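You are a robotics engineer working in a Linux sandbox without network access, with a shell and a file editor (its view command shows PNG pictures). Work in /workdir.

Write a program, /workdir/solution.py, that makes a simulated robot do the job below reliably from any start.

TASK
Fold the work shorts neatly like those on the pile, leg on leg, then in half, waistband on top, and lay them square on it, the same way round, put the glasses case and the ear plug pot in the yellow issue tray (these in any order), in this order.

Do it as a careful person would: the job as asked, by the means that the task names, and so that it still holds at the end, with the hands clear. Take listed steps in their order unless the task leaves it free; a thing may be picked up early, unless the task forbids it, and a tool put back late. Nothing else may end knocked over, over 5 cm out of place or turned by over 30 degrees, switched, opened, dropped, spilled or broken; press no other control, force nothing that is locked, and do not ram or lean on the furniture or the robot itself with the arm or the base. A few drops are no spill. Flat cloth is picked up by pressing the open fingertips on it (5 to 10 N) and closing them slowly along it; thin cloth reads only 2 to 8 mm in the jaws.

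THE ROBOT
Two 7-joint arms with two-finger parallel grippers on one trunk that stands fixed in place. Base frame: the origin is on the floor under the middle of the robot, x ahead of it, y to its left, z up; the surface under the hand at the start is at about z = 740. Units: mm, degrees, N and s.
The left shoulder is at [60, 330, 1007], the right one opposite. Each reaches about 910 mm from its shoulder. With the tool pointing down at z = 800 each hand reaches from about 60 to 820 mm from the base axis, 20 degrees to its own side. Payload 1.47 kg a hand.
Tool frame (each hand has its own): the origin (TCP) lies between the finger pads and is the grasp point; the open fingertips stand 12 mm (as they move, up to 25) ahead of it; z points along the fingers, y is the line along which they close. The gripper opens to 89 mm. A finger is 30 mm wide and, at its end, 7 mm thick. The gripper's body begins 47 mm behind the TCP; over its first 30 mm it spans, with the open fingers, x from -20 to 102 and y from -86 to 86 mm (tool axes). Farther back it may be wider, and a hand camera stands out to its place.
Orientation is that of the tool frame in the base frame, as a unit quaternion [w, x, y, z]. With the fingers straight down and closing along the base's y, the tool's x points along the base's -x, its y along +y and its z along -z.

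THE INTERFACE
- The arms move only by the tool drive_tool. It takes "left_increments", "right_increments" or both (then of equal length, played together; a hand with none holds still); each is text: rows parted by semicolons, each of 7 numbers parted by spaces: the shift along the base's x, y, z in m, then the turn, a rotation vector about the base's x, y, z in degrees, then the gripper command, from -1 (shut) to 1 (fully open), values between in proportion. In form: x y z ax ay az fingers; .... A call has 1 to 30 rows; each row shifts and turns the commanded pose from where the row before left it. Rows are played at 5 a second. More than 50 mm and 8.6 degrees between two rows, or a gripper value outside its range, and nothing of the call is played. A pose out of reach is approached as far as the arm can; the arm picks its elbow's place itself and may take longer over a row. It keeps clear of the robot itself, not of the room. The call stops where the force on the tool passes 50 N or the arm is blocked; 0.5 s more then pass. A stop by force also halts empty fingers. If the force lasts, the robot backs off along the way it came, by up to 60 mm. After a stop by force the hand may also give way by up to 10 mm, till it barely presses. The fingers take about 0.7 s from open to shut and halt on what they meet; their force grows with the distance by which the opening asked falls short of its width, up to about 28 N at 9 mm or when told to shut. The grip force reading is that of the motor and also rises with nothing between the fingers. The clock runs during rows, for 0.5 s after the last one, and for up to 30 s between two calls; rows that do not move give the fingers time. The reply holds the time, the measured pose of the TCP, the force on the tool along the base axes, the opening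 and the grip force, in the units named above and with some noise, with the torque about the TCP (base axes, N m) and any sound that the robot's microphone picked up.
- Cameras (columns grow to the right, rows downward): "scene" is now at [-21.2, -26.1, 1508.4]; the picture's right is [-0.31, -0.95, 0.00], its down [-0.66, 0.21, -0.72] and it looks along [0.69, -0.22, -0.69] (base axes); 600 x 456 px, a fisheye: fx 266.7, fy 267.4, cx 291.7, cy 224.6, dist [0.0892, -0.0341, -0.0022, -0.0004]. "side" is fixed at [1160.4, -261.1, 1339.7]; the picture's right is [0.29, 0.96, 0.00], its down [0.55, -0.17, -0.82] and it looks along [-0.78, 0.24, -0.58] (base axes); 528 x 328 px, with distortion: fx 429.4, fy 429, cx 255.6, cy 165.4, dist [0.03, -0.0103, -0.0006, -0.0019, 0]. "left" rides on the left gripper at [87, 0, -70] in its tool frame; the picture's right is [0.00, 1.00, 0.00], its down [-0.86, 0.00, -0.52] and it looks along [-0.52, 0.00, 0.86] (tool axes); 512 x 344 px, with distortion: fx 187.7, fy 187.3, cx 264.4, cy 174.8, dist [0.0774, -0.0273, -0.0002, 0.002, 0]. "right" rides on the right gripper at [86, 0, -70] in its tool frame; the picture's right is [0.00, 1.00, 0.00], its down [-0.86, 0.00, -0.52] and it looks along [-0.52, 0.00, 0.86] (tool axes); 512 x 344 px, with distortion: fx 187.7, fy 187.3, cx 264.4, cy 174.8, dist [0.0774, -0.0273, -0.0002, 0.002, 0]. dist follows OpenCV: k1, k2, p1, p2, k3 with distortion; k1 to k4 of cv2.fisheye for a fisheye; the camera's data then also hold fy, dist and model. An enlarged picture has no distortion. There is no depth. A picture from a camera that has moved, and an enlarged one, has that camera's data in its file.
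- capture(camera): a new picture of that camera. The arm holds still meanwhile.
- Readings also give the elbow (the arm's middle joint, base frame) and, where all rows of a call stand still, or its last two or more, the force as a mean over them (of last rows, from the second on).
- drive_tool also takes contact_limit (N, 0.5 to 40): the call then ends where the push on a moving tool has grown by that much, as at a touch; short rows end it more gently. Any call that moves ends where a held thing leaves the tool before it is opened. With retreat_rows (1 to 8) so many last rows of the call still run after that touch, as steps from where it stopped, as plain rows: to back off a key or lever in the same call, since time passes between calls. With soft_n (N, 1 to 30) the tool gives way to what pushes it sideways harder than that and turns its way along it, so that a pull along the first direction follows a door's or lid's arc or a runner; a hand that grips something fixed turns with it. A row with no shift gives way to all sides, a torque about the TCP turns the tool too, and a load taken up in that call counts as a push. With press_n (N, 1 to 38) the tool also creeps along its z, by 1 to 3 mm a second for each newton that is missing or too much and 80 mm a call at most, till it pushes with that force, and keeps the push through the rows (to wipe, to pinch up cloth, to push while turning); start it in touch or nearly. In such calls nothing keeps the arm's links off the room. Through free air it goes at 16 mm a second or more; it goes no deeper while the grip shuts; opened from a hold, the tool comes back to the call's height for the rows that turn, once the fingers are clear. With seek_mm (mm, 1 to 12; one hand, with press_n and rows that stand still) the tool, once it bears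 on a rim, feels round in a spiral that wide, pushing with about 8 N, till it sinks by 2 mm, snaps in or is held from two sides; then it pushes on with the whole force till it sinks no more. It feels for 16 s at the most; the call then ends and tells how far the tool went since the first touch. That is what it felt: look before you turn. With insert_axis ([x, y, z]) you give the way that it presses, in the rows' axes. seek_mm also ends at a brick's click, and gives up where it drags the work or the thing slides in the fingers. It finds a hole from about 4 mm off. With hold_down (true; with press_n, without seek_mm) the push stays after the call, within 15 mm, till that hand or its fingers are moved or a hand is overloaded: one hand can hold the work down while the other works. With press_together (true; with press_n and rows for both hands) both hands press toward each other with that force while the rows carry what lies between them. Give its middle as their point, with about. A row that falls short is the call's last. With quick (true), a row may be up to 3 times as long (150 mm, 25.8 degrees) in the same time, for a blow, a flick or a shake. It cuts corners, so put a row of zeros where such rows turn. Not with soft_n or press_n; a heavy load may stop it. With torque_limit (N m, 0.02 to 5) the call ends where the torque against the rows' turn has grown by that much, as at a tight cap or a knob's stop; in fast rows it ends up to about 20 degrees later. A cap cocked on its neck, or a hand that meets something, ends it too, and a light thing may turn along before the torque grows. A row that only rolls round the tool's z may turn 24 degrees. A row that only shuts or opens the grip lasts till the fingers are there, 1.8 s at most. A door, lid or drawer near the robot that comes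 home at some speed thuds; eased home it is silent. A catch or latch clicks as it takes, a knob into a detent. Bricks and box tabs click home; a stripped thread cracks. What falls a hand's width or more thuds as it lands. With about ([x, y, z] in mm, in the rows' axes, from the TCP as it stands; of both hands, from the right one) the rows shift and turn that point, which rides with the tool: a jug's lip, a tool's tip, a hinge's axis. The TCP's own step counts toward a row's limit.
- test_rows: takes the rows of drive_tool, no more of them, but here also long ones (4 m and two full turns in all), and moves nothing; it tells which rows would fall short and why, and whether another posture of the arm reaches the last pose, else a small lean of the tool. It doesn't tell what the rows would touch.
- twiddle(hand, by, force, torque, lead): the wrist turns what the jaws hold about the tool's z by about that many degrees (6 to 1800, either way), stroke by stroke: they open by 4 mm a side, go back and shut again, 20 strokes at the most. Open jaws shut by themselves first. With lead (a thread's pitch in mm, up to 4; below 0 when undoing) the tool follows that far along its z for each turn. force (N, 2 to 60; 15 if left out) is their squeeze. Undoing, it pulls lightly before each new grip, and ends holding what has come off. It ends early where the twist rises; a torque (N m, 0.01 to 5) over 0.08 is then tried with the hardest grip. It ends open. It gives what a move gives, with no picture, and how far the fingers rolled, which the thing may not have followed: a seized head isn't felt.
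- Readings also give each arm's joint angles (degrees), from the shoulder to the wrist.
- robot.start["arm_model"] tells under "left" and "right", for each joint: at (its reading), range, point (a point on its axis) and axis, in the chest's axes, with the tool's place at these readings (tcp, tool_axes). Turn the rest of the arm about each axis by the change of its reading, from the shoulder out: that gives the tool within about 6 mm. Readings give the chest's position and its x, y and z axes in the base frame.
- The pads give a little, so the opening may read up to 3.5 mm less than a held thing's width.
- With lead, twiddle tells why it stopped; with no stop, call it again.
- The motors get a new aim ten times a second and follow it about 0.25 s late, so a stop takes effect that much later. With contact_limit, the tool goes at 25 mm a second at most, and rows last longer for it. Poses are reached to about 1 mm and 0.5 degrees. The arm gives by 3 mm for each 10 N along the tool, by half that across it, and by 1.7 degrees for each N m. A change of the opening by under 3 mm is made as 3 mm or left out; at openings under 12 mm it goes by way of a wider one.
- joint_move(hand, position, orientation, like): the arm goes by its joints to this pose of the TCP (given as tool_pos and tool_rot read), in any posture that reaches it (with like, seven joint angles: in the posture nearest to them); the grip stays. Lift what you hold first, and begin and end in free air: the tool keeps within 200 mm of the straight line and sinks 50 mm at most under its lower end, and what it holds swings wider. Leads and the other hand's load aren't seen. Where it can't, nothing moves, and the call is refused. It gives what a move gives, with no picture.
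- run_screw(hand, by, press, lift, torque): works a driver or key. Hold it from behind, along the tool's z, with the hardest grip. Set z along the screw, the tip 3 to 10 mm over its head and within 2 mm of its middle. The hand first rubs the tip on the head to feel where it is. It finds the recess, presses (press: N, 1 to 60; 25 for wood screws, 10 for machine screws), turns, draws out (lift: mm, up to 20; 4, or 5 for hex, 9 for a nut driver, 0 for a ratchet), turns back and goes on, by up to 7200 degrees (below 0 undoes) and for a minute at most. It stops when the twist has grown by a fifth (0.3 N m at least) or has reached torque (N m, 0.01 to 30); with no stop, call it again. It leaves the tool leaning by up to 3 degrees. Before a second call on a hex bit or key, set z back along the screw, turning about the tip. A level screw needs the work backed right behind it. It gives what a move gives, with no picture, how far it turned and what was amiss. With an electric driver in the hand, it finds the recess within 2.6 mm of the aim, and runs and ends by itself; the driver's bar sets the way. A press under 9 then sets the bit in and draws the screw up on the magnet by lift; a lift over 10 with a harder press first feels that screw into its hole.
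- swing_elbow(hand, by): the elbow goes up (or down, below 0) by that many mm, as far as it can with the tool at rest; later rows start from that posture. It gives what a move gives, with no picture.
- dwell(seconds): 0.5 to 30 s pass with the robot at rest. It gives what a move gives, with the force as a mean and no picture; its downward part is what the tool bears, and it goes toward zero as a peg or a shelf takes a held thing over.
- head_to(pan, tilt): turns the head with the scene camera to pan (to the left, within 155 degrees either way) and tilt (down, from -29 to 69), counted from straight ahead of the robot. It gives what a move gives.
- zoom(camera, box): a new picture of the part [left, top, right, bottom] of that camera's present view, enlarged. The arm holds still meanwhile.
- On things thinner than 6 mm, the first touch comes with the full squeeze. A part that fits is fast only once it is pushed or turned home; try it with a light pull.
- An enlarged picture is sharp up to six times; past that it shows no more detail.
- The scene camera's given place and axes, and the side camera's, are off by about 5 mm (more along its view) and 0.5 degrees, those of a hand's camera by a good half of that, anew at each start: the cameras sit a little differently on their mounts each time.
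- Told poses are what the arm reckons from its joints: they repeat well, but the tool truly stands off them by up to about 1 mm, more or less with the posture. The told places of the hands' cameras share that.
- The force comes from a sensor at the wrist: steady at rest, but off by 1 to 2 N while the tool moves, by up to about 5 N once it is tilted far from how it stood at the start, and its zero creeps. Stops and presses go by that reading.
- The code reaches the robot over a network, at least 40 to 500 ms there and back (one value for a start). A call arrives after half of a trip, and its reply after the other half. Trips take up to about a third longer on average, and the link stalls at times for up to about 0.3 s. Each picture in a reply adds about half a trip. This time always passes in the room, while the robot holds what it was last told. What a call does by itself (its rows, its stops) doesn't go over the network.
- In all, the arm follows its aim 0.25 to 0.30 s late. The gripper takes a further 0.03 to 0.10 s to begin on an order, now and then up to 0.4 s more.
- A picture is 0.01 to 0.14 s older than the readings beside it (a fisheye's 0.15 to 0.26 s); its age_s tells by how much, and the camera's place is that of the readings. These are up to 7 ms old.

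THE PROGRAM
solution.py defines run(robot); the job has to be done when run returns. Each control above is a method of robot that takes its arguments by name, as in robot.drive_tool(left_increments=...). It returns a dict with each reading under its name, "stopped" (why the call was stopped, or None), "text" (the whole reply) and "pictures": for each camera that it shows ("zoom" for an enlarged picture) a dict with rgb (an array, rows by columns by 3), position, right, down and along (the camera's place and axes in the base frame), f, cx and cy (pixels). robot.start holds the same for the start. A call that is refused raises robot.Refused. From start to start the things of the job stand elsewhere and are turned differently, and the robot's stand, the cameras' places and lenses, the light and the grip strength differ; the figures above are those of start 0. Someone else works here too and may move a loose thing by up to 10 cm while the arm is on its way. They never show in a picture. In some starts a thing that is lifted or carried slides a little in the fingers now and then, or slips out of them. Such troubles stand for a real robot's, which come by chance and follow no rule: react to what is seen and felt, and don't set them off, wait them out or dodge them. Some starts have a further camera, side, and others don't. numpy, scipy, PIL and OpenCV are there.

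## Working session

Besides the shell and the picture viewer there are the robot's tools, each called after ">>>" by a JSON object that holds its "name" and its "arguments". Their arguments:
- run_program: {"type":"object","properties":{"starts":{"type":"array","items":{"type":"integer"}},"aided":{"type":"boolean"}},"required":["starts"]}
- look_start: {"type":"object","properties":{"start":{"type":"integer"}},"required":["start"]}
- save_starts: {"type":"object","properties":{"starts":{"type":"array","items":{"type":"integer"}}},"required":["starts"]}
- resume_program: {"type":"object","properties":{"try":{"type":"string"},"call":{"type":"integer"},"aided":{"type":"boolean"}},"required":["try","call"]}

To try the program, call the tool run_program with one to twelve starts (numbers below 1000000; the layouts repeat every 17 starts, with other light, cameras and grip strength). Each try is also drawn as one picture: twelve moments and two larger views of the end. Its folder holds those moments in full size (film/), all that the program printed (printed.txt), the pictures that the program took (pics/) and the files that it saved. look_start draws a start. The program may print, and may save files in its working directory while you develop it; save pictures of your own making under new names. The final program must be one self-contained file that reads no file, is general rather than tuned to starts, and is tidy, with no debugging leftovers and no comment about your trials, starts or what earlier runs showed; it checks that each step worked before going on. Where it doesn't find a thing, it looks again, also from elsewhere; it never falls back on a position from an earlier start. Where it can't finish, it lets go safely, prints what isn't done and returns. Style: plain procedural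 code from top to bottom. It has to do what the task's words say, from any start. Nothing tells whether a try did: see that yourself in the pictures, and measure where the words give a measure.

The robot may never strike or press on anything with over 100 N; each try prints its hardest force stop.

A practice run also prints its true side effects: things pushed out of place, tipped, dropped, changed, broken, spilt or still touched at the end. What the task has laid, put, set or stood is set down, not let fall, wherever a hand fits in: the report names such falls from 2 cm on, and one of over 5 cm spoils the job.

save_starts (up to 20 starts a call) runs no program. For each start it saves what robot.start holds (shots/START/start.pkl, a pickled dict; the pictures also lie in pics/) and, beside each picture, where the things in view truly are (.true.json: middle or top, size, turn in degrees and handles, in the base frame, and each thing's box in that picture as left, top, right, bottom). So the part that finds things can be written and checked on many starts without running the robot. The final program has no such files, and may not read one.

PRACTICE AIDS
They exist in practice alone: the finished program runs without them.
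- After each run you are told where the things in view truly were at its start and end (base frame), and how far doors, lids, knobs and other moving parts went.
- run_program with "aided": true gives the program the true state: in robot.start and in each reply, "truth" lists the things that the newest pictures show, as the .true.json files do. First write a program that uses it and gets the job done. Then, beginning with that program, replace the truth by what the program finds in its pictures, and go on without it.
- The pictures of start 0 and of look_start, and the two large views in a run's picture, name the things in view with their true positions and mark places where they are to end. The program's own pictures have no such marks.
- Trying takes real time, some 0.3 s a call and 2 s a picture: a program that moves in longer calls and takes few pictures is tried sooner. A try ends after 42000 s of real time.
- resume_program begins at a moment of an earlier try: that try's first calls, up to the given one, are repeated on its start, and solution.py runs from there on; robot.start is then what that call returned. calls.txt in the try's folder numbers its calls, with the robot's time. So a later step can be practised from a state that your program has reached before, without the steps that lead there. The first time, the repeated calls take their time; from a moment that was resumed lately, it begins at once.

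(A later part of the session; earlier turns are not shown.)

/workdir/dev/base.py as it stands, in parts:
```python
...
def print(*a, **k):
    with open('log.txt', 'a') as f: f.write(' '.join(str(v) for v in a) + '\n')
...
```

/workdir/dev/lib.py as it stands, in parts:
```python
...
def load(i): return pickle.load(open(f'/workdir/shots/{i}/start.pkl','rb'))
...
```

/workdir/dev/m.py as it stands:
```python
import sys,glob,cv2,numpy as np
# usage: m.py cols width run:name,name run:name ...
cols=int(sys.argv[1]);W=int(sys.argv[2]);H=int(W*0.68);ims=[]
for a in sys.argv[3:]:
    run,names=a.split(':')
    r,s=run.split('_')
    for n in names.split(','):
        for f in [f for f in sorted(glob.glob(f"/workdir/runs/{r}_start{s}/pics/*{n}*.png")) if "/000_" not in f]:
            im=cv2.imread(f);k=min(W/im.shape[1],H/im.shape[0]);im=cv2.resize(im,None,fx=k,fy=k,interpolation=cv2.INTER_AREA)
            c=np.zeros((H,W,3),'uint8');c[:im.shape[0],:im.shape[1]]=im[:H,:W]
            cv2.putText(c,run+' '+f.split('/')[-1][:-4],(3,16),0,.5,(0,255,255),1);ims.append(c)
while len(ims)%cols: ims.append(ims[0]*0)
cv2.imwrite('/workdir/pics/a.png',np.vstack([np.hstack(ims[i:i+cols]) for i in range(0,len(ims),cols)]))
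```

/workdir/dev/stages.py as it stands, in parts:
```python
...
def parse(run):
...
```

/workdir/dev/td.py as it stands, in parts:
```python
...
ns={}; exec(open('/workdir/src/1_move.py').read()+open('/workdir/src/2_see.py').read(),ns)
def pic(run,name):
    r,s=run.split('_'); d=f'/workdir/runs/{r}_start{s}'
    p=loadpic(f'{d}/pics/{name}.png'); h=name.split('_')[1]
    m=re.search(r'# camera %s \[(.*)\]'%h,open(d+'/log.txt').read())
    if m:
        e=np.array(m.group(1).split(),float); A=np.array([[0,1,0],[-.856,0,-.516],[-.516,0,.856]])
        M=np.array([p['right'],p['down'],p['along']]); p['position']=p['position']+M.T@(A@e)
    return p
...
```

>>> {"name": "run_program", "arguments": {"starts": [23,31,28,20,22,29,17,24,26,27,32,33], "aided": true}}

```text
start 23: the program ran to its end; ended at 191 s after 78 calls; force stops 0; side effects: none; picture: runs/017_start23/film.png
truly, at the start (base frame, mm): blue work shorts middle [488.0, -355.0, 743.0], its own corners (two of the hem, then the upper outer ends) [[250.0, -38.0, 747.0], [250.0, -672.0, 746.0], [729.0, -553.0, 747.0], [729.0, -161.0, 751.0]], the middle of its top edge [730.0, -355.0, 742.0], 100% lying open; glasses case middle [314.0, 134.0, 756.0], turned -126.0 degrees; yellow issue tray top [540.0, 65.0, 744.0], turned 0.0 degrees; ear plug pot middle [331.0, 26.0, 756.0], turned -150.0 degrees; issue tray middle [540.0, 65.0, 760.0], turned 0.0 degrees
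truly, at the end (base frame, mm): blue work shorts middle [624.0, -540.0, 749.0], its own corners (two of the hem, then the upper outer ends) [[783.0, -631.0, 750.0], [780.0, -647.0, 741.0], [778.0, -480.0, 763.0], [774.0, -475.0, 745.0]], the middle of its top edge [652.0, -334.0, 753.0], 32% lying open; glasses case middle [314.0, 134.0, 756.0], turned -126.0 degrees; yellow issue tray top [540.0, 65.0, 744.0], turned 0.0 degrees; ear plug pot middle [331.0, 26.0, 756.0], turned -150.0 degrees; folded work shorts middle [504.0, -871.0, 764.0], turned -96.0 degrees; folded work shorts middle [485.0, -876.0, 748.0], turned -98.0 degrees; issue tray middle [540.0, 65.0, 760.0], turned 0.0 degrees
Stopped: an arm doesn't get where it has to go. Not done: the shorts, folded and laid on the pile; the ear plug pot in the tray; the glasses case in the tray.

start 31: the program ran to its end; ended at 266 s after 129 calls; force stops 0; side effects: none; picture: runs/017_start31/film.png
truly, at the start (base frame, mm): blue work shorts middle [488.0, -355.0, 743.0], its own corners (two of the hem, then the upper outer ends) [[250.0, -38.0, 747.0], [250.0, -672.0, 746.0], [729.0, -553.0, 747.0], [729.0, -161.0, 751.0]], the middle of its top edge [730.0, -355.0, 742.0], 100% lying open; glasses case middle [377.0, 141.0, 756.0], turned 179.0 degrees; yellow issue tray top [540.0, 65.0, 744.0], turned 0.0 degrees; ear plug pot middle [286.0, 70.0, 756.0], turned 35.0 degrees; issue tray middle [540.0, 65.0, 760.0], turned 0.0 degrees
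truly, at the end (base frame, mm): blue work shorts middle [465.0, -836.0, 781.0], its own corners (two of the hem, then the upper outer ends) [[529.0, -1008.0, 781.0], [514.0, -1002.0, 773.0], [613.0, -908.0, 796.0], [618.0, -902.0, 774.0]], the middle of its top edge [636.0, -720.0, 783.0], 32% lying open; glasses case middle [541.0, 47.0, 760.0], turned 90.0 degrees; yellow issue tray top [540.0, 65.0, 744.0], turned 0.0 degrees; ear plug pot middle [584.0, 100.0, 760.0], turned -6.0 degrees; issue tray middle [540.0, 65.0, 760.0], turned 0.0 degrees; folded work shorts middle [478.0, -853.0, 764.0], turned -95.0 degrees; folded work shorts middle [459.0, -858.0, 748.0], turned -98.0 degrees
Done: the shorts lie folded on the pile, and the pot and the case are in the tray.

start 28: the program ran to its end; ended at 156 s after 78 calls; force stops 0; side effects: none; picture: runs/017_start28/film.png
truly, at the start (base frame, mm): blue work shorts middle [538.0, -355.0, 743.0], its own corners (two of the hem, then the upper outer ends) [[300.0, -38.0, 747.0], [300.0, -672.0, 746.0], [779.0, -553.0, 747.0], [779.0, -161.0, 751.0]], the middle of its top edge [780.0, -355.0, 742.0], 100% lying open; glasses case middle [420.0, 77.0, 756.0], turned 160.0 degrees; yellow issue tray top [590.0, 65.0, 744.0], turned 0.0 degrees; ear plug pot middle [311.0, 57.0, 756.0], turned 149.0 degrees; issue tray middle [590.0, 65.0, 760.0], turned 0.0 degrees
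truly, at the end (base frame, mm): blue work shorts middle [627.0, -533.0, 750.0], its own corners (two of the hem, then the upper outer ends) [[800.0, -618.0, 750.0], [778.0, -647.0, 741.0], [779.0, -469.0, 762.0], [774.0, -463.0, 746.0]], the middle of its top edge [648.0, -325.0, 754.0], 32% lying open; glasses case middle [420.0, 77.0, 756.0], turned 160.0 degrees; yellow issue tray top [590.0, 65.0, 744.0], turned 0.0 degrees; ear plug pot middle [311.0, 57.0, 756.0], turned 149.0 degrees; folded work shorts middle [532.0, -860.0, 764.0], turned -85.0 degrees; folded work shorts middle [516.0, -871.0, 748.0], turned -88.0 degrees; issue tray middle [590.0, 65.0, 760.0], turned 0.0 degrees
Stopped: an arm doesn't get where it has to go. Not done: the shorts, folded and laid on the pile; the ear plug pot in the tray; the glasses case in the tray.

start 20: the program ran to its end; ended at 161 s after 86 calls; force stops 0; side effects: none; picture: runs/017_start20/film.png
truly, at the start (base frame, mm): blue work shorts middle [538.0, -305.0, 743.0], its own corners (two of the hem, then the upper outer ends) [[300.0, 12.0, 747.0], [300.0, -622.0, 746.0], [779.0, -503.0, 747.0], [779.0, -111.0, 751.0]], the middle of its top edge [780.0, -305.0, 742.0], 100% lying open; glasses case middle [352.0, 166.0, 756.0], turned -5.0 degrees; yellow issue tray top [590.0, 115.0, 744.0], turned 0.0 degrees; ear plug pot middle [426.0, 120.0, 756.0], turned -66.0 degrees; issue tray middle [590.0, 115.0, 760.0], turned 0.0 degrees
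truly, at the end (base frame, mm): blue work shorts middle [487.0, -121.0, 755.0], its own corners (two of the hem, then the upper outer ends) [[377.0, -281.0, 741.0], [380.0, -301.0, 758.0], [632.0, -180.0, 762.0], [637.0, -171.0, 745.0]], the middle of its top edge [641.0, 14.0, 749.0], 27% lying open; glasses case middle [352.0, 166.0, 756.0], turned -5.0 degrees; yellow issue tray top [590.0, 115.0, 744.0], turned 0.0 degrees; ear plug pot middle [426.0, 120.0, 756.0], turned -66.0 degrees; issue tray middle [590.0, 115.0, 760.0], turned 0.0 degrees
Stopped: can't pinch up both legs across the middle. Not done: the shorts, folded and laid on the pile; the ear plug pot in the tray; the glasses case in the tray.

start 22: the program ran to its end; ended at 265 s after 133 calls; force stops 0; side effects: none; picture: runs/017_start22/film.png
truly, at the start (base frame, mm): blue work shorts middle [538.0, -305.0, 743.0], its own corners (two of the hem, then the upper outer ends) [[300.0, 12.0, 747.0], [300.0, -622.0, 746.0], [779.0, -503.0, 747.0], [779.0, -111.0, 751.0]], the middle of its top edge [780.0, -305.0, 742.0], 100% lying open; glasses case middle [422.0, 237.0, 756.0], turned -153.0 degrees; yellow issue tray top [590.0, 115.0, 744.0], turned 0.0 degrees; ear plug pot middle [439.0, 43.0, 756.0], turned -63.0 degrees; issue tray middle [590.0, 115.0, 760.0], turned 0.0 degrees
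truly, at the end (base frame, mm): blue work shorts middle [541.0, -795.0, 781.0], its own corners (two of the hem, then the upper outer ends) [[632.0, -957.0, 779.0], [618.0, -960.0, 774.0], [700.0, -836.0, 792.0], [702.0, -827.0, 777.0]], the middle of its top edge [681.0, -644.0, 788.0], 31% lying open; glasses case middle [590.0, 96.0, 760.0], turned -90.0 degrees; yellow issue tray top [590.0, 115.0, 744.0], turned 0.0 degrees; ear plug pot middle [633.0, 150.0, 760.0], turned -136.0 degrees; issue tray middle [590.0, 115.0, 760.0], turned 0.0 degrees; folded work shorts middle [564.0, -814.0, 764.0], turned -86.0 degrees; folded work shorts middle [546.0, -827.0, 748.0], turned -89.0 degrees
Done: the shorts lie folded on the pile, and the pot and the case are in the tray.

start 29: the program ran to its end; ended at 248 s after 128 calls; force stops 0; side effects: none; picture: runs/017_start29/film.png
truly, at the start (base frame, mm): blue work shorts middle [638.0, -355.0, 743.0], its own corners (two of the hem, then the upper outer ends) [[400.0, -38.0, 747.0], [400.0, -672.0, 746.0], [879.0, -553.0, 747.0], [879.0, -161.0, 751.0]], the middle of its top edge [880.0, -355.0, 742.0], 100% lying open; glasses case middle [476.0, 131.0, 756.0], turned -34.0 degrees; yellow issue tray top [690.0, 65.0, 744.0], turned 0.0 degrees; ear plug pot middle [389.0, 11.0, 756.0], turned 172.0 degrees; issue tray middle [690.0, 65.0, 760.0], turned 0.0 degrees
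truly, at the end (base frame, mm): blue work shorts middle [595.0, -839.0, 781.0], its own corners (two of the hem, then the upper outer ends) [[633.0, -1016.0, 791.0], [631.0, -1013.0, 773.0], [739.0, -916.0, 795.0], [746.0, -909.0, 776.0]], the middle of its top edge [772.0, -729.0, 789.0], 31% lying open; glasses case middle [691.0, 46.0, 760.0], turned -90.0 degrees; yellow issue tray top [690.0, 65.0, 744.0], turned 0.0 degrees; ear plug pot middle [732.0, 99.0, 760.0], turned 126.0 degrees; issue tray middle [690.0, 65.0, 760.0], turned 0.0 degrees
Done: the shorts lie folded on the pile, and the pot and the case are in the tray.

start 17: the program ran to its end; ended at 272 s after 128 calls; force stops 0; side effects: none; picture: runs/017_start17/film.png
truly, at the start (base frame, mm): blue work shorts middle [638.0, -305.0, 743.0], its own corners (two of the hem, then the upper outer ends) [[400.0, 12.0, 747.0], [400.0, -622.0, 746.0], [879.0, -503.0, 747.0], [879.0, -111.0, 751.0]], the middle of its top edge [880.0, -305.0, 742.0], 100% lying open; glasses case middle [502.0, 221.0, 756.0], turned -55.0 degrees; yellow issue tray top [690.0, 115.0, 744.0], turned 0.0 degrees; ear plug pot middle [519.0, 112.0, 756.0], turned -174.0 degrees; issue tray middle [690.0, 115.0, 760.0], turned 0.0 degrees
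truly, at the end (base frame, mm): blue work shorts middle [560.0, -804.0, 781.0], its own corners (two of the hem, then the upper outer ends) [[639.0, -970.0, 783.0], [625.0, -971.0, 773.0], [715.0, -856.0, 795.0], [717.0, -848.0, 775.0]], the middle of its top edge [715.0, -666.0, 785.0], 31% lying open; glasses case middle [690.0, 93.0, 760.0], turned -90.0 degrees; yellow issue tray top [690.0, 115.0, 744.0], turned 0.0 degrees; ear plug pot middle [732.0, 149.0, 760.0], turned 122.0 degrees; issue tray middle [690.0, 115.0, 760.0], turned 0.0 degrees; folded work shorts middle [580.0, -823.0, 764.0], turned -90.0 degrees; folded work shorts middle [561.0, -837.0, 748.0], turned -92.0 degrees
Done: the shorts lie folded on the pile, and the pot and the case are in the tray.

start 24: the program ran to its end; ended at 266 s after 128 calls; force stops 0; side effects: none; picture: runs/017_start24/film.png
truly, at the start (base frame, mm): blue work shorts middle [588.0, -305.0, 743.0], its own corners (two of the hem, then the upper outer ends) [[350.0, 12.0, 747.0], [350.0, -622.0, 746.0], [829.0, -503.0, 747.0], [829.0, -111.0, 751.0]], the middle of its top edge [830.0, -305.0, 742.0], 100% lying open; glasses case middle [405.0, 140.0, 756.0], turned -107.0 degrees; yellow issue tray top [640.0, 115.0, 744.0], turned 0.0 degrees; ear plug pot middle [376.0, 256.0, 756.0], turned 99.0 degrees; issue tray middle [640.0, 115.0, 760.0], turned 0.0 degrees
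truly, at the end (base frame, mm): blue work shorts middle [530.0, -808.0, 781.0], its own corners (two of the hem, then the upper outer ends) [[628.0, -959.0, 776.0], [597.0, -975.0, 774.0], [689.0, -862.0, 785.0], [689.0, -843.0, 776.0]], the middle of its top edge [673.0, -670.0, 798.0], 32% lying open; glasses case middle [640.0, 94.0, 760.0], turned -90.0 degrees; yellow issue tray top [640.0, 115.0, 744.0], turned 0.0 degrees; ear plug pot middle [682.0, 149.0, 760.0], turned 22.0 degrees; issue tray middle [640.0, 115.0, 760.0], turned 0.0 degrees; folded work shorts middle [547.0, -837.0, 764.0], turned -88.0 degrees; folded work shorts middle [529.0, -851.0, 748.0], turned -90.0 degrees
Done: the shorts lie folded on the pile, and the pot and the case are in the tray.

start 26: the program ran to its end; ended at 203 s after 95 calls; force stops 0; side effects: none; picture: runs/017_start26/film.png
truly, at the start (base frame, mm): blue work shorts middle [488.0, -255.0, 743.0], its own corners (two of the hem, then the upper outer ends) [[250.0, 62.0, 747.0], [250.0, -572.0, 746.0], [729.0, -453.0, 747.0], [729.0, -61.0, 751.0]], the middle of its top edge [730.0, -255.0, 742.0], 100% lying open; glasses case middle [309.0, 217.0, 756.0], turned 142.0 degrees; yellow issue tray top [540.0, 165.0, 744.0], turned 0.0 degrees; ear plug pot middle [335.0, 98.0, 756.0], turned 153.0 degrees; issue tray middle [540.0, 165.0, 760.0], turned 0.0 degrees
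truly, at the end (base frame, mm): blue work shorts middle [441.0, -751.0, 781.0], its own corners (two of the hem, then the upper outer ends) [[497.0, -935.0, 782.0], [498.0, -921.0, 773.0], [595.0, -813.0, 785.0], [602.0, -795.0, 776.0]], the middle of its top edge [597.0, -620.0, 795.0], 32% lying open; glasses case middle [309.0, 217.0, 756.0], turned 142.0 degrees; yellow issue tray top [540.0, 165.0, 744.0], turned 0.0 degrees; ear plug pot middle [335.0, 98.0, 756.0], turned 153.0 degrees; issue tray middle [540.0, 165.0, 760.0], turned 0.0 degrees; folded work shorts middle [457.0, -777.0, 764.0], turned -93.0 degrees; folded work shorts middle [437.0, -786.0, 748.0], turned -95.0 degrees
Stopped: can't make out the ear plug pot. Not done: the ear plug pot in the tray; the glasses case in the tray.

start 27: the program ran to its end; ended at 264 s after 127 calls; force stops 0; side effects: none; picture: runs/017_start27/film.png
truly, at the start (base frame, mm): blue work shorts middle [638.0, -305.0, 743.0], its own corners (two of the hem, then the upper outer ends) [[400.0, 12.0, 747.0], [400.0, -622.0, 746.0], [879.0, -503.0, 747.0], [879.0, -111.0, 751.0]], the middle of its top edge [880.0, -305.0, 742.0], 100% lying open; glasses case middle [485.0, 85.0, 756.0], turned 178.0 degrees; yellow issue tray top [690.0, 115.0, 744.0], turned 0.0 degrees; ear plug pot middle [473.0, 209.0, 756.0], turned 113.0 degrees; issue tray middle [690.0, 115.0, 760.0], turned 0.0 degrees
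truly, at the end (base frame, mm): blue work shorts middle [675.0, -764.0, 781.0], its own corners (two of the hem, then the upper outer ends) [[742.0, -938.0, 782.0], [730.0, -943.0, 773.0], [828.0, -825.0, 789.0], [831.0, -805.0, 777.0]], the middle of its top edge [827.0, -632.0, 790.0], 32% lying open; glasses case middle [690.0, 96.0, 760.0], turned 90.0 degrees; yellow issue tray top [690.0, 115.0, 744.0], turned 0.0 degrees; ear plug pot middle [732.0, 149.0, 760.0], turned 80.0 degrees; issue tray middle [690.0, 115.0, 760.0], turned 0.0 degrees
Done: the shorts lie folded on the pile, and the pot and the case are in the tray.

start 32: the program ran to its end; ended at 293 s after 135 calls; force stops 0; side effects: none; picture: runs/017_start32/film.png
truly, at the start (base frame, mm): blue work shorts middle [588.0, -255.0, 743.0], its own corners (two of the hem, then the upper outer ends) [[350.0, 62.0, 747.0], [350.0, -572.0, 746.0], [829.0, -453.0, 747.0], [829.0, -61.0, 751.0]], the middle of its top edge [830.0, -255.0, 742.0], 100% lying open; glasses case middle [410.0, 281.0, 756.0], turned 171.0 degrees; yellow issue tray top [640.0, 165.0, 744.0], turned 0.0 degrees; ear plug pot middle [360.0, 150.0, 756.0], turned 110.0 degrees; issue tray middle [640.0, 165.0, 760.0], turned 0.0 degrees
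truly, at the end (base frame, mm): blue work shorts middle [516.0, -735.0, 781.0], its own corners (two of the hem, then the upper outer ends) [[623.0, -894.0, 784.0], [607.0, -894.0, 774.0], [678.0, -760.0, 791.0], [676.0, -747.0, 775.0]], the middle of its top edge [636.0, -579.0, 785.0], 31% lying open; glasses case middle [644.0, 144.0, 760.0], turned 90.0 degrees; yellow issue tray top [640.0, 165.0, 744.0], turned 0.0 degrees; ear plug pot middle [683.0, 199.0, 760.0], turned 61.0 degrees; issue tray middle [640.0, 165.0, 760.0], turned 0.0 degrees; folded work shorts middle [540.0, -757.0, 764.0], turned -82.0 degrees; folded work shorts middle [524.0, -767.0, 748.0], turned -85.0 degrees
Done: the shorts lie folded on the pile, and the pot and the case are in the tray.

start 33: the program ran to its end; ended at 274 s after 166 calls; force stops 0; side effects: none; picture: runs/017_start33/film.png
truly, at the start (base frame, mm): blue work shorts middle [538.0, -205.0, 743.0], its own corners (two of the hem, then the upper outer ends) [[300.0, 112.0, 747.0], [300.0, -522.0, 746.0], [779.0, -403.0, 747.0], [779.0, -11.0, 751.0]], the middle of its top edge [780.0, -205.0, 742.0], 100% lying open; glasses case middle [448.0, 216.0, 756.0], turned 0.0 degrees; yellow issue tray top [590.0, 215.0, 744.0], turned 0.0 degrees; ear plug pot middle [352.0, 221.0, 756.0], turned -66.0 degrees; issue tray middle [590.0, 215.0, 760.0], turned 0.0 degrees
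truly, at the end (base frame, mm): blue work shorts middle [446.0, -713.0, 781.0], its own corners (two of the hem, then the upper outer ends) [[517.0, -879.0, 783.0], [511.0, -874.0, 774.0], [607.0, -767.0, 791.0], [610.0, -754.0, 776.0]], the middle of its top edge [601.0, -574.0, 792.0], 31% lying open; glasses case middle [448.0, 216.0, 756.0], turned 0.0 degrees; yellow issue tray top [590.0, 215.0, 744.0], turned 0.0 degrees; ear plug pot middle [632.0, 248.0, 760.0], turned -129.0 degrees; issue tray middle [590.0, 215.0, 760.0], turned 0.0 degrees; folded work shorts middle [469.0, -743.0, 764.0], turned -90.0 degrees; folded work shorts middle [450.0, -755.0, 748.0], turned -93.0 degrees
Stopped: can't get the glasses case into the tray. Not done: the glasses case in the tray.
```

```bash
cd /workdir; for s in 23 28; do grep -v own runs/017_start$s/log.txt | grep -A8 '^# packet' | cut -c1-250; done; for s in 31 22 29 17 24 26 27 32 33 20; do echo $s $(grep -E '^# (piece|packet|bounds|final|covered|lopsided)' runs/017_start$s/log.txt | sed 's/hitch.*//; s/# //; s/\(piece\|packet\) \[[^]]*\]/\1/'); done
```

```text
# packet [755.1 -29.3] 3.7 269.7 302.4 hitch [ 521.2 -293.7]
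# bounds [-25.3 -49.9] [246.9 258.1] [272.2 308. ]
# goal [ 383.8 -959.4] -5.9
# tow end -1.9 -7.8 -7.8 [ 651.3 -293.7]
 67  175.1 tow_onto_pile/follow  | R [635,-675,799] ln20 F[0,0,-1] g9.2 j[-175,-84,89,76,103,98,-17]
 68  176.2 tow_onto_pile/follow  | R [635,-676,799] ln19 F[0,0,-2] g9.2 j[-175,-84,89,76,103,98,-17]
 69  177.4 tow_onto_pile/follow  | R [635,-676,799] ln19 F[0,0,-2] g9.2 j[-175,-84,89,76,103,98,-17]
 70  178.6 tow_onto_pile/follow  | R [634,-677,799] ln19 F[0,0,-1] g9.2 j[-176,-84,89,76,103,98,-17]
 71  179.9 let_go/set_fingers  | L [593,-146,1006] ln16 F[0,0,0] g88.8 j[41,37,1,60,0,67,-3]
# packet [747.9 -41. ] 3.9 267.2 300.9 hitch [ 520.7 -305.9]
# bounds [-28.5 -48.2] [240.8 260.2] [269.4 308.4]
# goal [ 438.8 -970.5] 4.6
# tow end 7.3 2.6 2.6 [ 655.3 -305.9]
 67  143.5 tow_onto_pile/follow  | R [641,-670,804] ln19 F[0,0,-1] g10.4 j[-176,-84,88,75,104,99,-16]
 68  144.4 tow_onto_pile/follow  | R [641,-670,804] ln19 F[0,0,-1] g10.4 j[-176,-84,88,75,104,99,-16]
 69  145.2 tow_onto_pile/follow  | R [641,-671,804] ln19 F[0,0,-1] g10.4 j[-176,-82,90,75,102,98,-16]
 70  146.1 tow_onto_pile/follow  | R [640,-672,804] ln19 F[0,1,-1] g10.4 j[-176,-83,90,75,102,98,-16]
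 71  147.1 let_go/set_fingers  | L [592,-158,1004] ln15 F[0,0,0] g88.8 j[41,39,2,57,-1,68,-2]
31 lopsided 1.5 212.8 piece -1.6 472.6 283.6 119992 covered 0.2 packet 3.7 277.4 295.0 bounds [-30.1 -43.8] [249.2 259.6] [279.3 303.5] final [-272. -298.6] [10.9 1.1] [282.9 299.7]
22 lopsided -2.4 209.8 piece -3.0 471.1 284.4 119828 covered 0.2 packet 3.8 268.9 297.7 bounds [-23.7 -46.5] [246.1 256.5] [269.9 303. ] final [-277.5 -297.7] [ 2.2 10.1] [279.8 307.9]
29 lopsided -0.1 220.0 piece -3.7 472.9 287.2 119948 covered 0.1 packet 5.0 273.4 292.0 bounds [-20. -44.] [251.5 255.3] [271.5 299.3] final [-276.9 -298. ] [3.9 9. ] [280.8 307. ]
17 lopsided -5.8 206.1 piece -3.5 473.7 286.7 120356 covered 0.6 packet 3.7 271.5 297.7 bounds [-23.6 -46.6] [248.6 258.3] [272.2 305. ] final [-276. -296.] [2. 8.] [278. 304.]
24 lopsided -10.2 203.9 piece -3.7 473.8 289.9 123840 covered 0.7 packet 5.6 273.6 303.9 bounds [-29. -47.9] [245.3 261.5] [274.3 309.4] final [-275.6 -293.9] [ 5.7 14.9] [281.3 308.8]
26 lopsided 5.9 218.0 piece -2.9 473.1 285.2 120540 covered 0.6 packet 4.7 271.3 308.0 bounds [-26.2 -57.9] [246.7 255.8] [272.8 313.7] final [-274.7 -303.2] [ 7.9 15.2] [282.6 318.4]
27 lopsided -0.0 217.0 piece -3.2 477.8 292.3 124124 covered 0.1 packet 4.1 269.9 303.1 bounds [-25.4 -44.5] [245.4 264.1] [270.8 308.6] final [-273.3 -302.3] [4.3 9.7] [277.6 312. ]
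32 lopsided -11.8 203.1 piece -3.8 481.2 290.6 124024 covered 0.3 packet 3.1 268.3 305.2 bounds [-26. -47.7] [245.2 264.2] [271.2 311.8] final [-279.6 -297.7] [ 0.3 17.5] [279.9 315.1]
33 lopsided -1.9 213.0 piece -3.3 470.4 289.6 122052 covered 0.6 packet 4.4 279.5 293.6 bounds [-34.1 -48.1] [247.1 253.2] [281.3 301.2] final [-284. -293.] [ 4. 18.] [288. 311.]
20 lopsided -0.2 211.9 piece -1.8 475.4 288.7 122096 covered 0.9 covered 1.0 covered 1.0
```

```bash
cd /workdir && for s in 23 31 22; do echo == $s; grep -v own runs/017_start$s/log.txt | sed -n '/^# pile/,/^# final/p' | grep '| R' | grep -v set_fingers | sed 's/| L[^|]*//; s/F\[[^]]*\]//' | cut -c1-130 | head -14; done; ls runs/017_start20/pics | grep png | tr '\n' ' '; ls runs/017_start26/pics | grep png | tr '\n' ' '; echo; grep -E '^#' runs/017_start33/log.txt | tail -8 | cut -c1-200
```

```text
== 23
 49  125.2 take_cross_line/travel  | R [493,-150,1056] ln16  g88.8 j[-73,-42,76,98,25,88,71]
 50  126.4 look/follow  | R [494,-148,1054] ln16  g88.8 j[-73,-42,76,98,26,88,71]
 52  130.0 take_cross_line/follow  | R [454,-291,900] ln0  g88.8 j[-74,-40,70,133,40,68,71]
 53  131.9 pinch/follow  | R [455,-292,752] ln0  g80.0 j[-95,-37,104,140,56,46,64]
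 55  136.2 pinch/touch  | R [455,-293,736] ln0  g80.0 j[-99,-38,108,140,59,44,62]
 58  144.8 take_cross_line/follow  | R [452,-291,806] ln0  g10.0 j[-84,-36,89,140,48,53,68]
 61  150.8 both/follow  | R [791,-291,995] ln14  g10.0 j[-153,-56,118,46,50,82,78]
 62  156.6 both/follow  | R [521,-293,760] ln20  g9.6 j[-104,-29,118,141,77,18,38]
 67  175.1 tow_onto_pile/follow  | R [635,-675,799] ln20  g9.2 j[-175,-84,89,76,103,98,-17]
 68  176.2 tow_onto_pile/follow  | R [635,-676,799] ln19  g9.2 j[-175,-84,89,76,103,98,-17]
 69  177.4 tow_onto_pile/follow  | R [635,-676,799] ln19  g9.2 j[-175,-84,89,76,103,98,-17]
 70  178.6 tow_onto_pile/follow  | R [634,-677,799] ln19  g9.2 j[-176,-84,89,76,103,98,-17]
 73  184.3 let_go/touch  | R [634,-677,755] ln19  g9.2 j[-175,-88,91,77,106,96,-18]
 75  187.5 let_go/follow  | R [635,-676,816] ln19  g34.4 j[-175,-82,88,76,102,99,-17]
== 31
 50  108.2 take_cross_line/travel  | R [491,-158,1054] ln16  g88.8 j[-63,-22,80,101,5,82,86]
 51  109.2 look/follow  | R [492,-158,1056] ln16  g88.8 j[-63,-22,80,101,5,82,86]
 53  112.4 take_cross_line/follow  | R [457,-304,900] ln0  g88.8 j[-57,-20,57,135,20,58,84]
 54  114.1 pinch/follow  | R [458,-304,752] ln0  g80.0 j[-56,16,58,143,-27,32,120]
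 56  118.0 pinch/touch  | R [458,-303,736] ln0  g80.0 j[-52,19,52,142,-32,30,124]
 59  125.8 take_cross_line/follow  | R [454,-304,806] ln0  g10.8 j[-68,-2,72,142,2,39,98]
 62  130.9 both/follow  | R [791,-303,994] ln14  g10.8 j[-18,52,48,48,-40,78,106]
 63  136.5 both/follow  | R [521,-304,761] ln20  g10.3 j[-46,17,41,143,-64,8,144]
 68  153.7 tow_onto_pile/follow  | R [605,-690,804] ln19  g9.6 j[-83,61,63,86,-40,55,38]
 69  159.7 tow_onto_pile/follow  | R [360,-951,791] ln20  g10.0 j[-105,61,54,79,-35,51,44]
 70  163.0 tow_onto_pile/follow  | R [301,-946,881] ln19  g34.0 j[-116,52,61,83,-30,59,40]
 72  168.6 look/follow  | R [428,-834,1056] ln15  g88.8 j[-109,42,82,78,-38,78,-14]
== 22
 48  111.0 take_cross_line/travel  | R [494,-101,1055] ln16  g88.8 j[105,38,-95,92,22,89,80]
 49  112.0 look/follow  | R [494,-101,1054] ln15  g88.8 j[105,38,-96,92,22,88,79]
 51  114.9 take_cross_line/follow  | R [458,-244,900] ln0  g88.8 j[111,36,-107,131,38,67,80]
 52  116.6 pinch/follow  | R [458,-243,752] ln0  g79.9 j[87,34,-72,138,52,44,73]
 54  120.3 pinch/touch  | R [458,-243,736] ln0  g79.9 j[84,36,-68,138,54,42,71]
 57  127.9 take_cross_line/follow  | R [456,-244,806] ln0  g10.4 j[100,31,-88,138,43,50,78]
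 60  132.7 both/follow  | R [791,-242,996] ln16  g9.9 j[31,54,-56,48,45,77,82]
 61  138.3 both/follow  | R [521,-247,759] ln19  g9.9 j[78,28,-58,140,70,15,51]
 66  155.1 tow_onto_pile/follow  | R [662,-633,801] ln20  g9.7 j[-4,54,-45,77,61,68,-12]
 67  161.0 tow_onto_pile/follow  | R [459,-925,790] ln20  g9.9 j[-35,63,-50,65,68,70,-1]
 68  163.9 tow_onto_pile/follow  | R [398,-929,880] ln19  g34.0 j[-35,54,-56,70,63,78,-4]
 70  168.2 look/follow  | R [512,-795,1054] ln16  g88.8 j[-9,34,-60,73,40,78,-46]
000_left.png 000_right.png 000_scene.png 000_side.png 005_scene.png 008_right.png 014_left.png 016_left.png 032_left.png 037_right.png 045_side.png 053_right.png 060_right.png 065_right.png 075_left.png 076_right.png 087_left.png 088_right.png 099_left.png 100_right.png 000_left.png 000_right.png 000_scene.png 000_side.png 005_scene.png 008_right.png 014_left.png 016_left.png 032_left.png 037_right.png 046_side.png 054_right.png 061_right.png 066_right.png 076_left.png 077_right.png 085_left.png 093_right.png 098_scene.png 100_left.png 103_scene.png 105_left.png 108_scene.png 110_left.png 112_left.png 114_left.png 
# found case ([450. 215.] 132.0 46.0 -90.0) tray ([590. 214.] 202.0 150.0 0.0)
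# again ([448.3 210. ] 130.6 45.2 -88.7)
# found case ([451. 215.] 132.0 48.0 -90.0) tray ([590. 214.] 202.0 150.0 0.0)
# again ([448. 210.] 130.0 46.0 -90.0)
# found case ([451. 215.] 132.0 48.0 -90.0) tray ([590. 214.] 202.0 150.0 0.0)
# again ([448. 210.] 130.0 46.0 -90.0)
# found case ([450. 215.] 132.0 46.0 -90.0) tray ([590. 214.] 202.0 150.0 0.0)
# again ([449. 210.] 130.0 44.0 -90.0)
```

```bash
cd /workdir && for d in runs/016_start{1,4,12} runs/017_start{23,28,31,22,29,17,27,33}; do echo $d $(grep -v own $d/log.txt | grep -E 'find_pile/travel|take_cross_line/travel|look/follow' | grep '| R' | sed 's/.*| R//; s/F\[[^]]*\]//; s/ g[0-9.]*//;s/ ln[0-9]*//' | sed -n '2p;4,5p'); done; grep -c REFUSED runs/017*/log.txt | tr '\n' ' '; python3 -c "
import pickle;st=pickle.load(open('shots/0/start.pkl','rb'));print(st['arm_model']['right']['range'])"; python3 dev/m.py 4 400 017_20:075_left,076_right,088_right 017_26:077_right,098_scene,100_left,105_left,110_left
```

```text
runs/016_start1 [412,-631,1074] j[-23,-17,-18,117,0,64,-21] [400,-617,1057] j[-23,-21,-18,123,-1,62,-20] [490,-100,1055] j[106,38,-96,92,22,89,79]
runs/016_start4 [573,-748,1075] j[-45,26,6,66,3,74,-21] [542,-718,1056] j[-44,14,3,85,6,66,-23] [594,-99,1055] j[69,38,-64,67,18,92,82]
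runs/016_start12 [551,-823,1071] j[-53,31,9,60,3,71,-27] [550,-823,1054] j[-51,34,6,57,4,74,-27] [592,-165,1055] j[70,28,-63,79,8,85,80]
runs/017_start23 [394,-816,1075] j[-87,12,32,86,3,70,-37] [447,-834,1054] j[-81,23,34,77,-4,69,-31] [493,-150,1056] j[-73,-42,76,98,25,88,71]
runs/017_start28 [459,-835,1075] j[-62,23,9,70,6,74,-34] [475,-824,1056] j[-60,22,9,74,5,71,-33] [493,-161,1054] j[-73,-42,75,100,26,87,69]
runs/017_start31 [411,-836,1074] j[-67,17,9,78,7,72,-39] [421,-819,1056] j[-64,14,8,85,8,68,-38] [491,-158,1054] j[-63,-22,80,101,5,82,86]
runs/017_start22 [458,-774,1075] j[-71,12,23,86,3,69,-30] [503,-781,1054] j[-66,20,22,79,0,68,-26] [494,-101,1055] j[105,38,-95,92,22,89,80]
runs/017_start29 [549,-816,1072] j[-52,32,8,58,3,74,-26] [554,-822,1054] j[-51,35,6,55,4,75,-27] [578,-153,1055] j[75,27,-65,81,8,85,82]
runs/017_start17 [564,-779,1075] j[-48,30,7,59,3,76,-23] [521,-790,1054] j[-51,23,4,73,6,70,-28] [583,-108,1056] j[73,34,-65,72,15,90,83]
runs/017_start27 [563,-788,1075] j[-49,32,7,57,3,77,-24] [625,-745,1053] j[-41,33,5,59,2,71,-18] [582,-104,1055] j[73,34,-65,72,15,90,83]
runs/017_start33 [469,-682,1075] j[-15,-2,-28,102,6,65,-25] [409,-705,1056] j[-20,-7,-29,109,5,63,-31] [494,-99,1055] j[104,38,-95,91,22,89,80]
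runs/017_start17/log.txt:0 runs/017_start20/log.txt:0 runs/017_start22/log.txt:0 runs/017_start23/log.txt:0 runs/017_start24/log.txt:0 runs/017_start26/log.txt:0 runs/017_start27/log.txt:0 runs/017_start28/log.txt:0 runs/017_start29/log.txt:0 runs/017_start31/log.txt:0 runs/017_start32/log.txt:0 runs/017_start33/log.txt:0 [[-175.0, 175.0], [-116.0, 118.0], [-175.0, 175.0], [-3.0, 181.0], [-175.0, 175.0], [-95.0, 178.0], [-175.0, 175.0]]
```

View /workdir/pics/a.png

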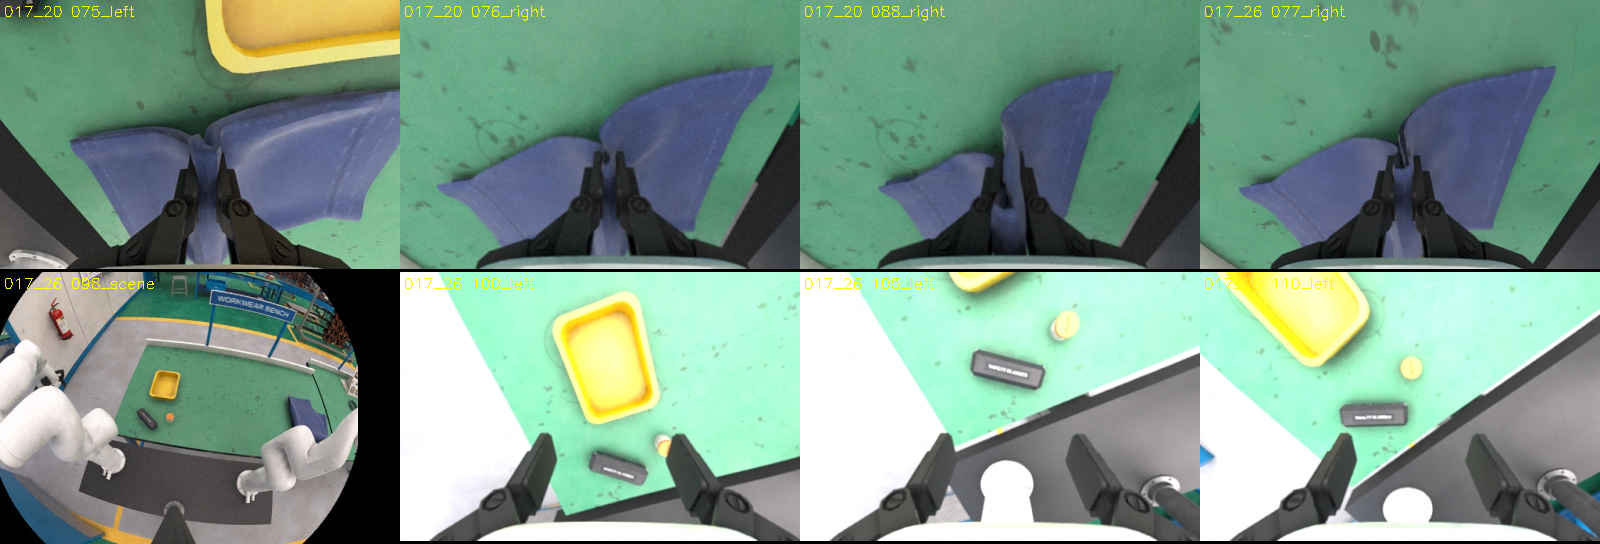

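```bash
cd /workdir && grep -v own runs/017_start33/log.txt | grep -A9 -m1 '^# found case' | sed 's/ j\[[^]]*\]//g' | cut -c1-200; args=""; for s in 31 22 29 17 24 26 27 32; do n=$(ls runs/017_start$s/pics | grep right.png | tail -1 | sed 's/.png//'); p=$(grep '^# pile' runs/017_start$s/log.txt | tr -d '[]()' | awk '{print $4":"$5":"$6}'); args="$args 017_$s:$n:782:$p"; done; python3 dev/td.py x $args
```

```text
# found case ([450. 215.] 132.0 46.0 -90.0) tray ([590. 214.] 202.0 150.0 0.0)
113  206.4 pick/follow  | L [450,216,815] ln0 F[0,0,-1] g88.8
114    0.0 pick/snap left
# again ([449. 210.] 130.0 44.0 -90.0)
115  207.6 pick/follow  | L [450,215,782] ln0 F[0,0,0] g70.0
116  209.3 pick/touch  | L [451,215,765] ln0 F[0,0,1] g70.0
117  211.2 pick/follow  | L [450,214,846] ln0 F[0,0,0] g70.0
118  213.9 look/follow  | L [536,227,944] ln16 F[0,0,0] g88.8
119    0.0 look/snap left
120  215.5 look/follow  | L [397,229,934] ln16 F[0,0,0] g88.8
```

View /workdir/pics/a.png

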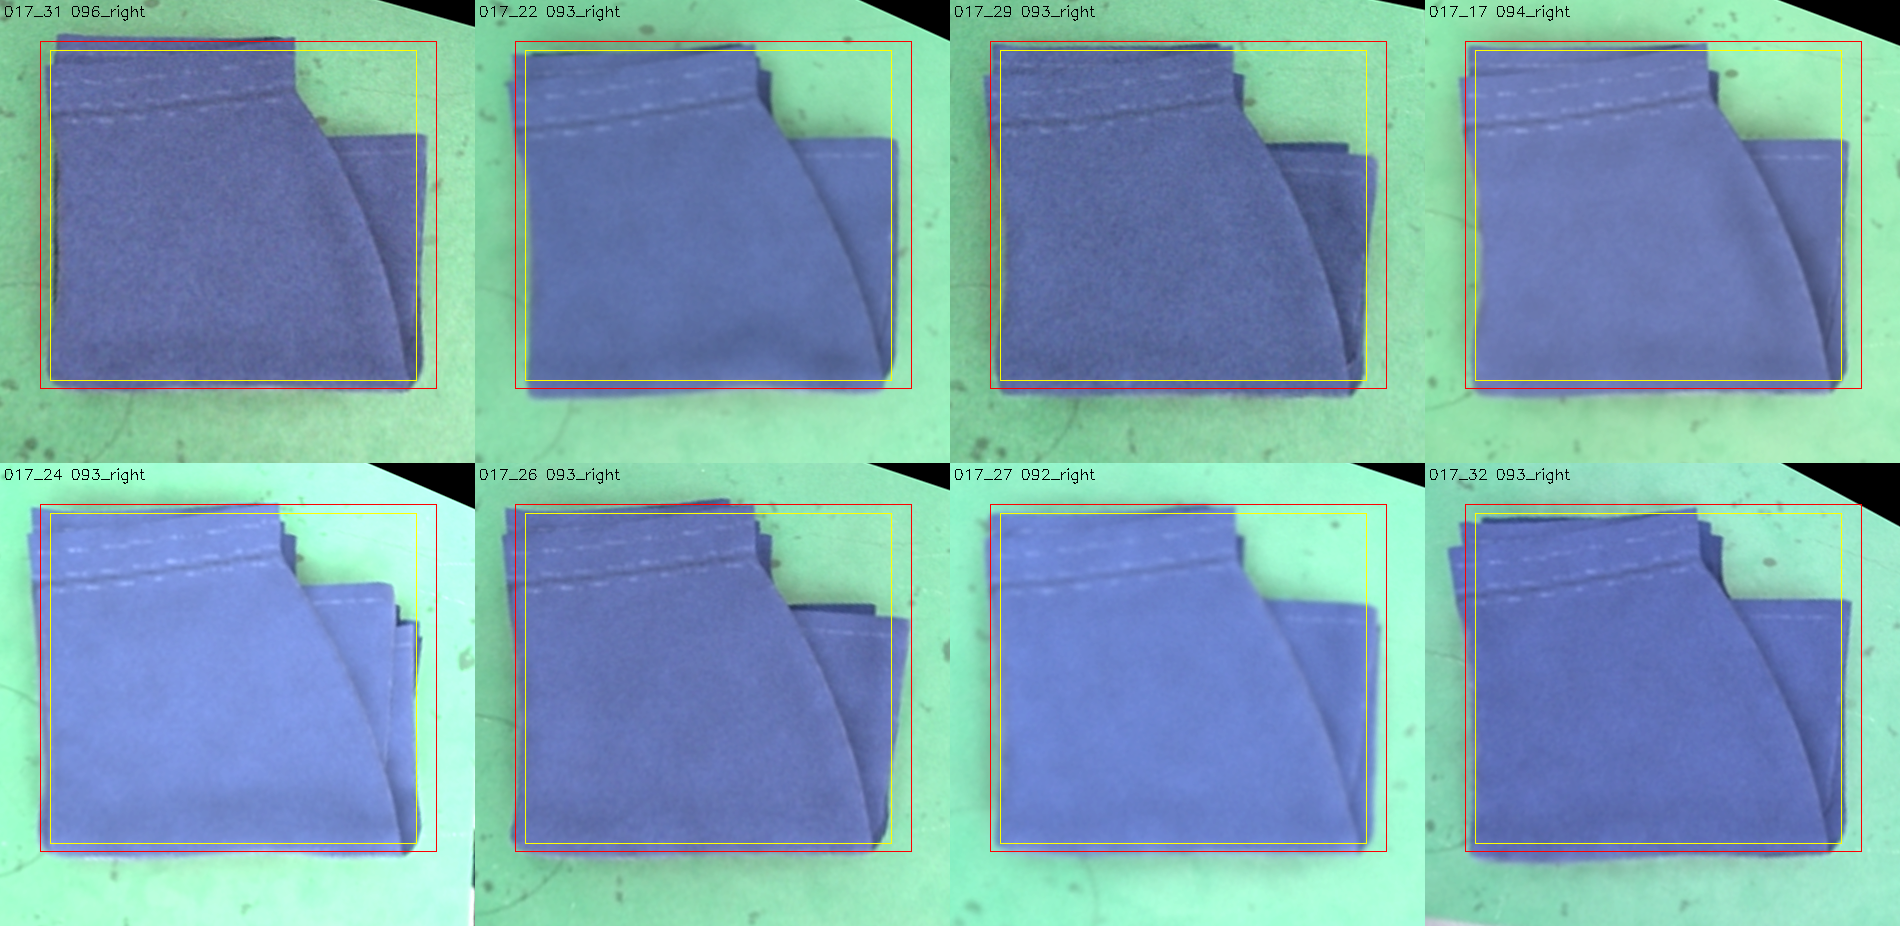

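```bash
cd /workdir && cat dev/lib.py && cat > dev/cov.py <<'EOF'
import sys,re,glob; sys.path.insert(0,'/workdir/dev')
from td import *; from stages import parse
G=ns['GRID']
for run in sys.argv[1:]:
    S,N=parse(run); r,s=run.split('_'); d=f'/workdir/runs/{r}_start{s}'
    names=sorted(x.split('/')[-1][:-4] for x in glob.glob(d+'/pics/*.png'))
    rs=[b for a,b in zip(names,names[1:]) if a.endswith('left') and b.endswith('right') and int(b[:3])==int(a[:3])+1 and int(a[:3])>50]
    ks=[x for x in S if x['who']=='take_cross_line/snap']
    for n,k in zip(rs,ks):
        p=pic(run,n); dd=k['L']-k['R']; a=np.degrees(np.arctan2(dd[1],dd[0]))-90
        u,v=np.moveaxis((G-k['R'][:2])@ns['axes'](a).T,-1,0); m=ns['colour_map'](p,742,'cloth')
        print(run,n,[int(m[(abs(u)<40)&(abs(v+w)<2.1)].mean()*100) for w in (0,5,10,15,20,25,30)])
EOF
python3 dev/cov.py 017_{23,31,28,20,22,29,17,24,26,27,32,33}
```

```text
import pickle,json,numpy as np,cv2
def load(i): return pickle.load(open(f'/workdir/shots/{i}/start.pkl','rb'))
def loadpic(path):
    p=json.load(open(path[:-4]+'.json'))
    p={k:(np.array(v) if isinstance(v,list) else v) for k,v in p.items()}
    p['rgb']=cv2.imread(path)[:,:,::-1].copy()
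    return p
def project(p,P):
    d=np.asarray(P,float)-p['position']
    x=d@p['right'];y=d@p['down'];z=d@p['along']
    k=p.get('dist');m=p.get('model')
    if m=='fisheye':
        r=np.hypot(x,y)+1e-9;t=np.arctan2(r,z);t2=t*t
        s=t*(1+t2*(k[0]+t2*(k[1]+t2*(k[2]+t2*k[3]))))/r
        u,v=x*s,y*s;ok=t<1.25
    else:
        ok=z>1;z=np.maximum(z,1);u,v=x/z,y/z
        if k is not None:
            r2=u*u+v*v;ok&=r2<3.0;s=1+r2*(k[0]+r2*(k[1]+r2*k[4]))
            u,v=u*s+2*k[2]*u*v+k[3]*(r2+2*u*u),v*s+k[2]*(r2+2*v*v)+2*k[3]*u*v
    return np.where(ok,p['cx']+p['f']*u,-1e4),np.where(ok,p['cy']+p.get('fy',p['f'])*v,-1e4)
def top(p,z,x0,x1,y0,y1,res=1.0,grid=50):
    xs=np.arange(x1,x0,-res);ys=np.arange(y1,y0,-res)
    X,Y=np.meshgrid(xs,ys,indexing='ij')
    u,v=project(p,np.stack([X,Y,np.full_like(X,z,dtype=float)],-1))
    im=cv2.remap(p['rgb'],u.astype('f'),v.astype('f'),cv2.INTER_CUBIC)[:,:,::-1].copy()
    if grid:
        for x in range(int(np.ceil(x0/grid))*grid,int(x1),grid):
            r=int((x1-x)/res);cv2.putText(im,str(x),(0,r+4),0,.4,(255,255,255),1)
            for y in range(int(np.ceil(y0/grid))*grid,int(y1),grid):
                cv2.circle(im,(int((y1-y)/res),r),1,(255,255,255),-1)
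        for y in range(int(np.ceil(y0/grid))*grid,int(y1),grid):
            cv2.putText(im,str(y),(int((y1-y)/res)-15,12),0,.4,(255,255,255),1)
    return im
017_23 079_right [58, 59, 57, 53, 50, 45, 38]
017_31 080_right [51, 51, 48, 42, 38, 30, 22]
017_28 077_right [50, 48, 45, 43, 39, 32, 24]
017_20 076_right [63, 60, 58, 53, 46, 39, 31]
017_20 088_right [57, 57, 59, 60, 59, 57, 51]
017_20 100_right [68, 69, 67, 64, 65, 63, 61]
017_22 077_right [53, 50, 46, 42, 36, 30, 22]
017_29 077_right [51, 48, 45, 40, 33, 25, 17]
017_17 078_right [58, 57, 53, 45, 33, 22, 10]
017_24 077_right [55, 56, 54, 50, 47, 43, 34]
017_26 077_right [57, 57, 55, 51, 47, 39, 36]
017_27 076_right [51, 46, 45, 41, 36, 32, 28]
017_32 077_right [52, 51, 51, 48, 42, 37, 26]
017_33 075_right [56, 55, 54, 53, 51, 48, 44]
```

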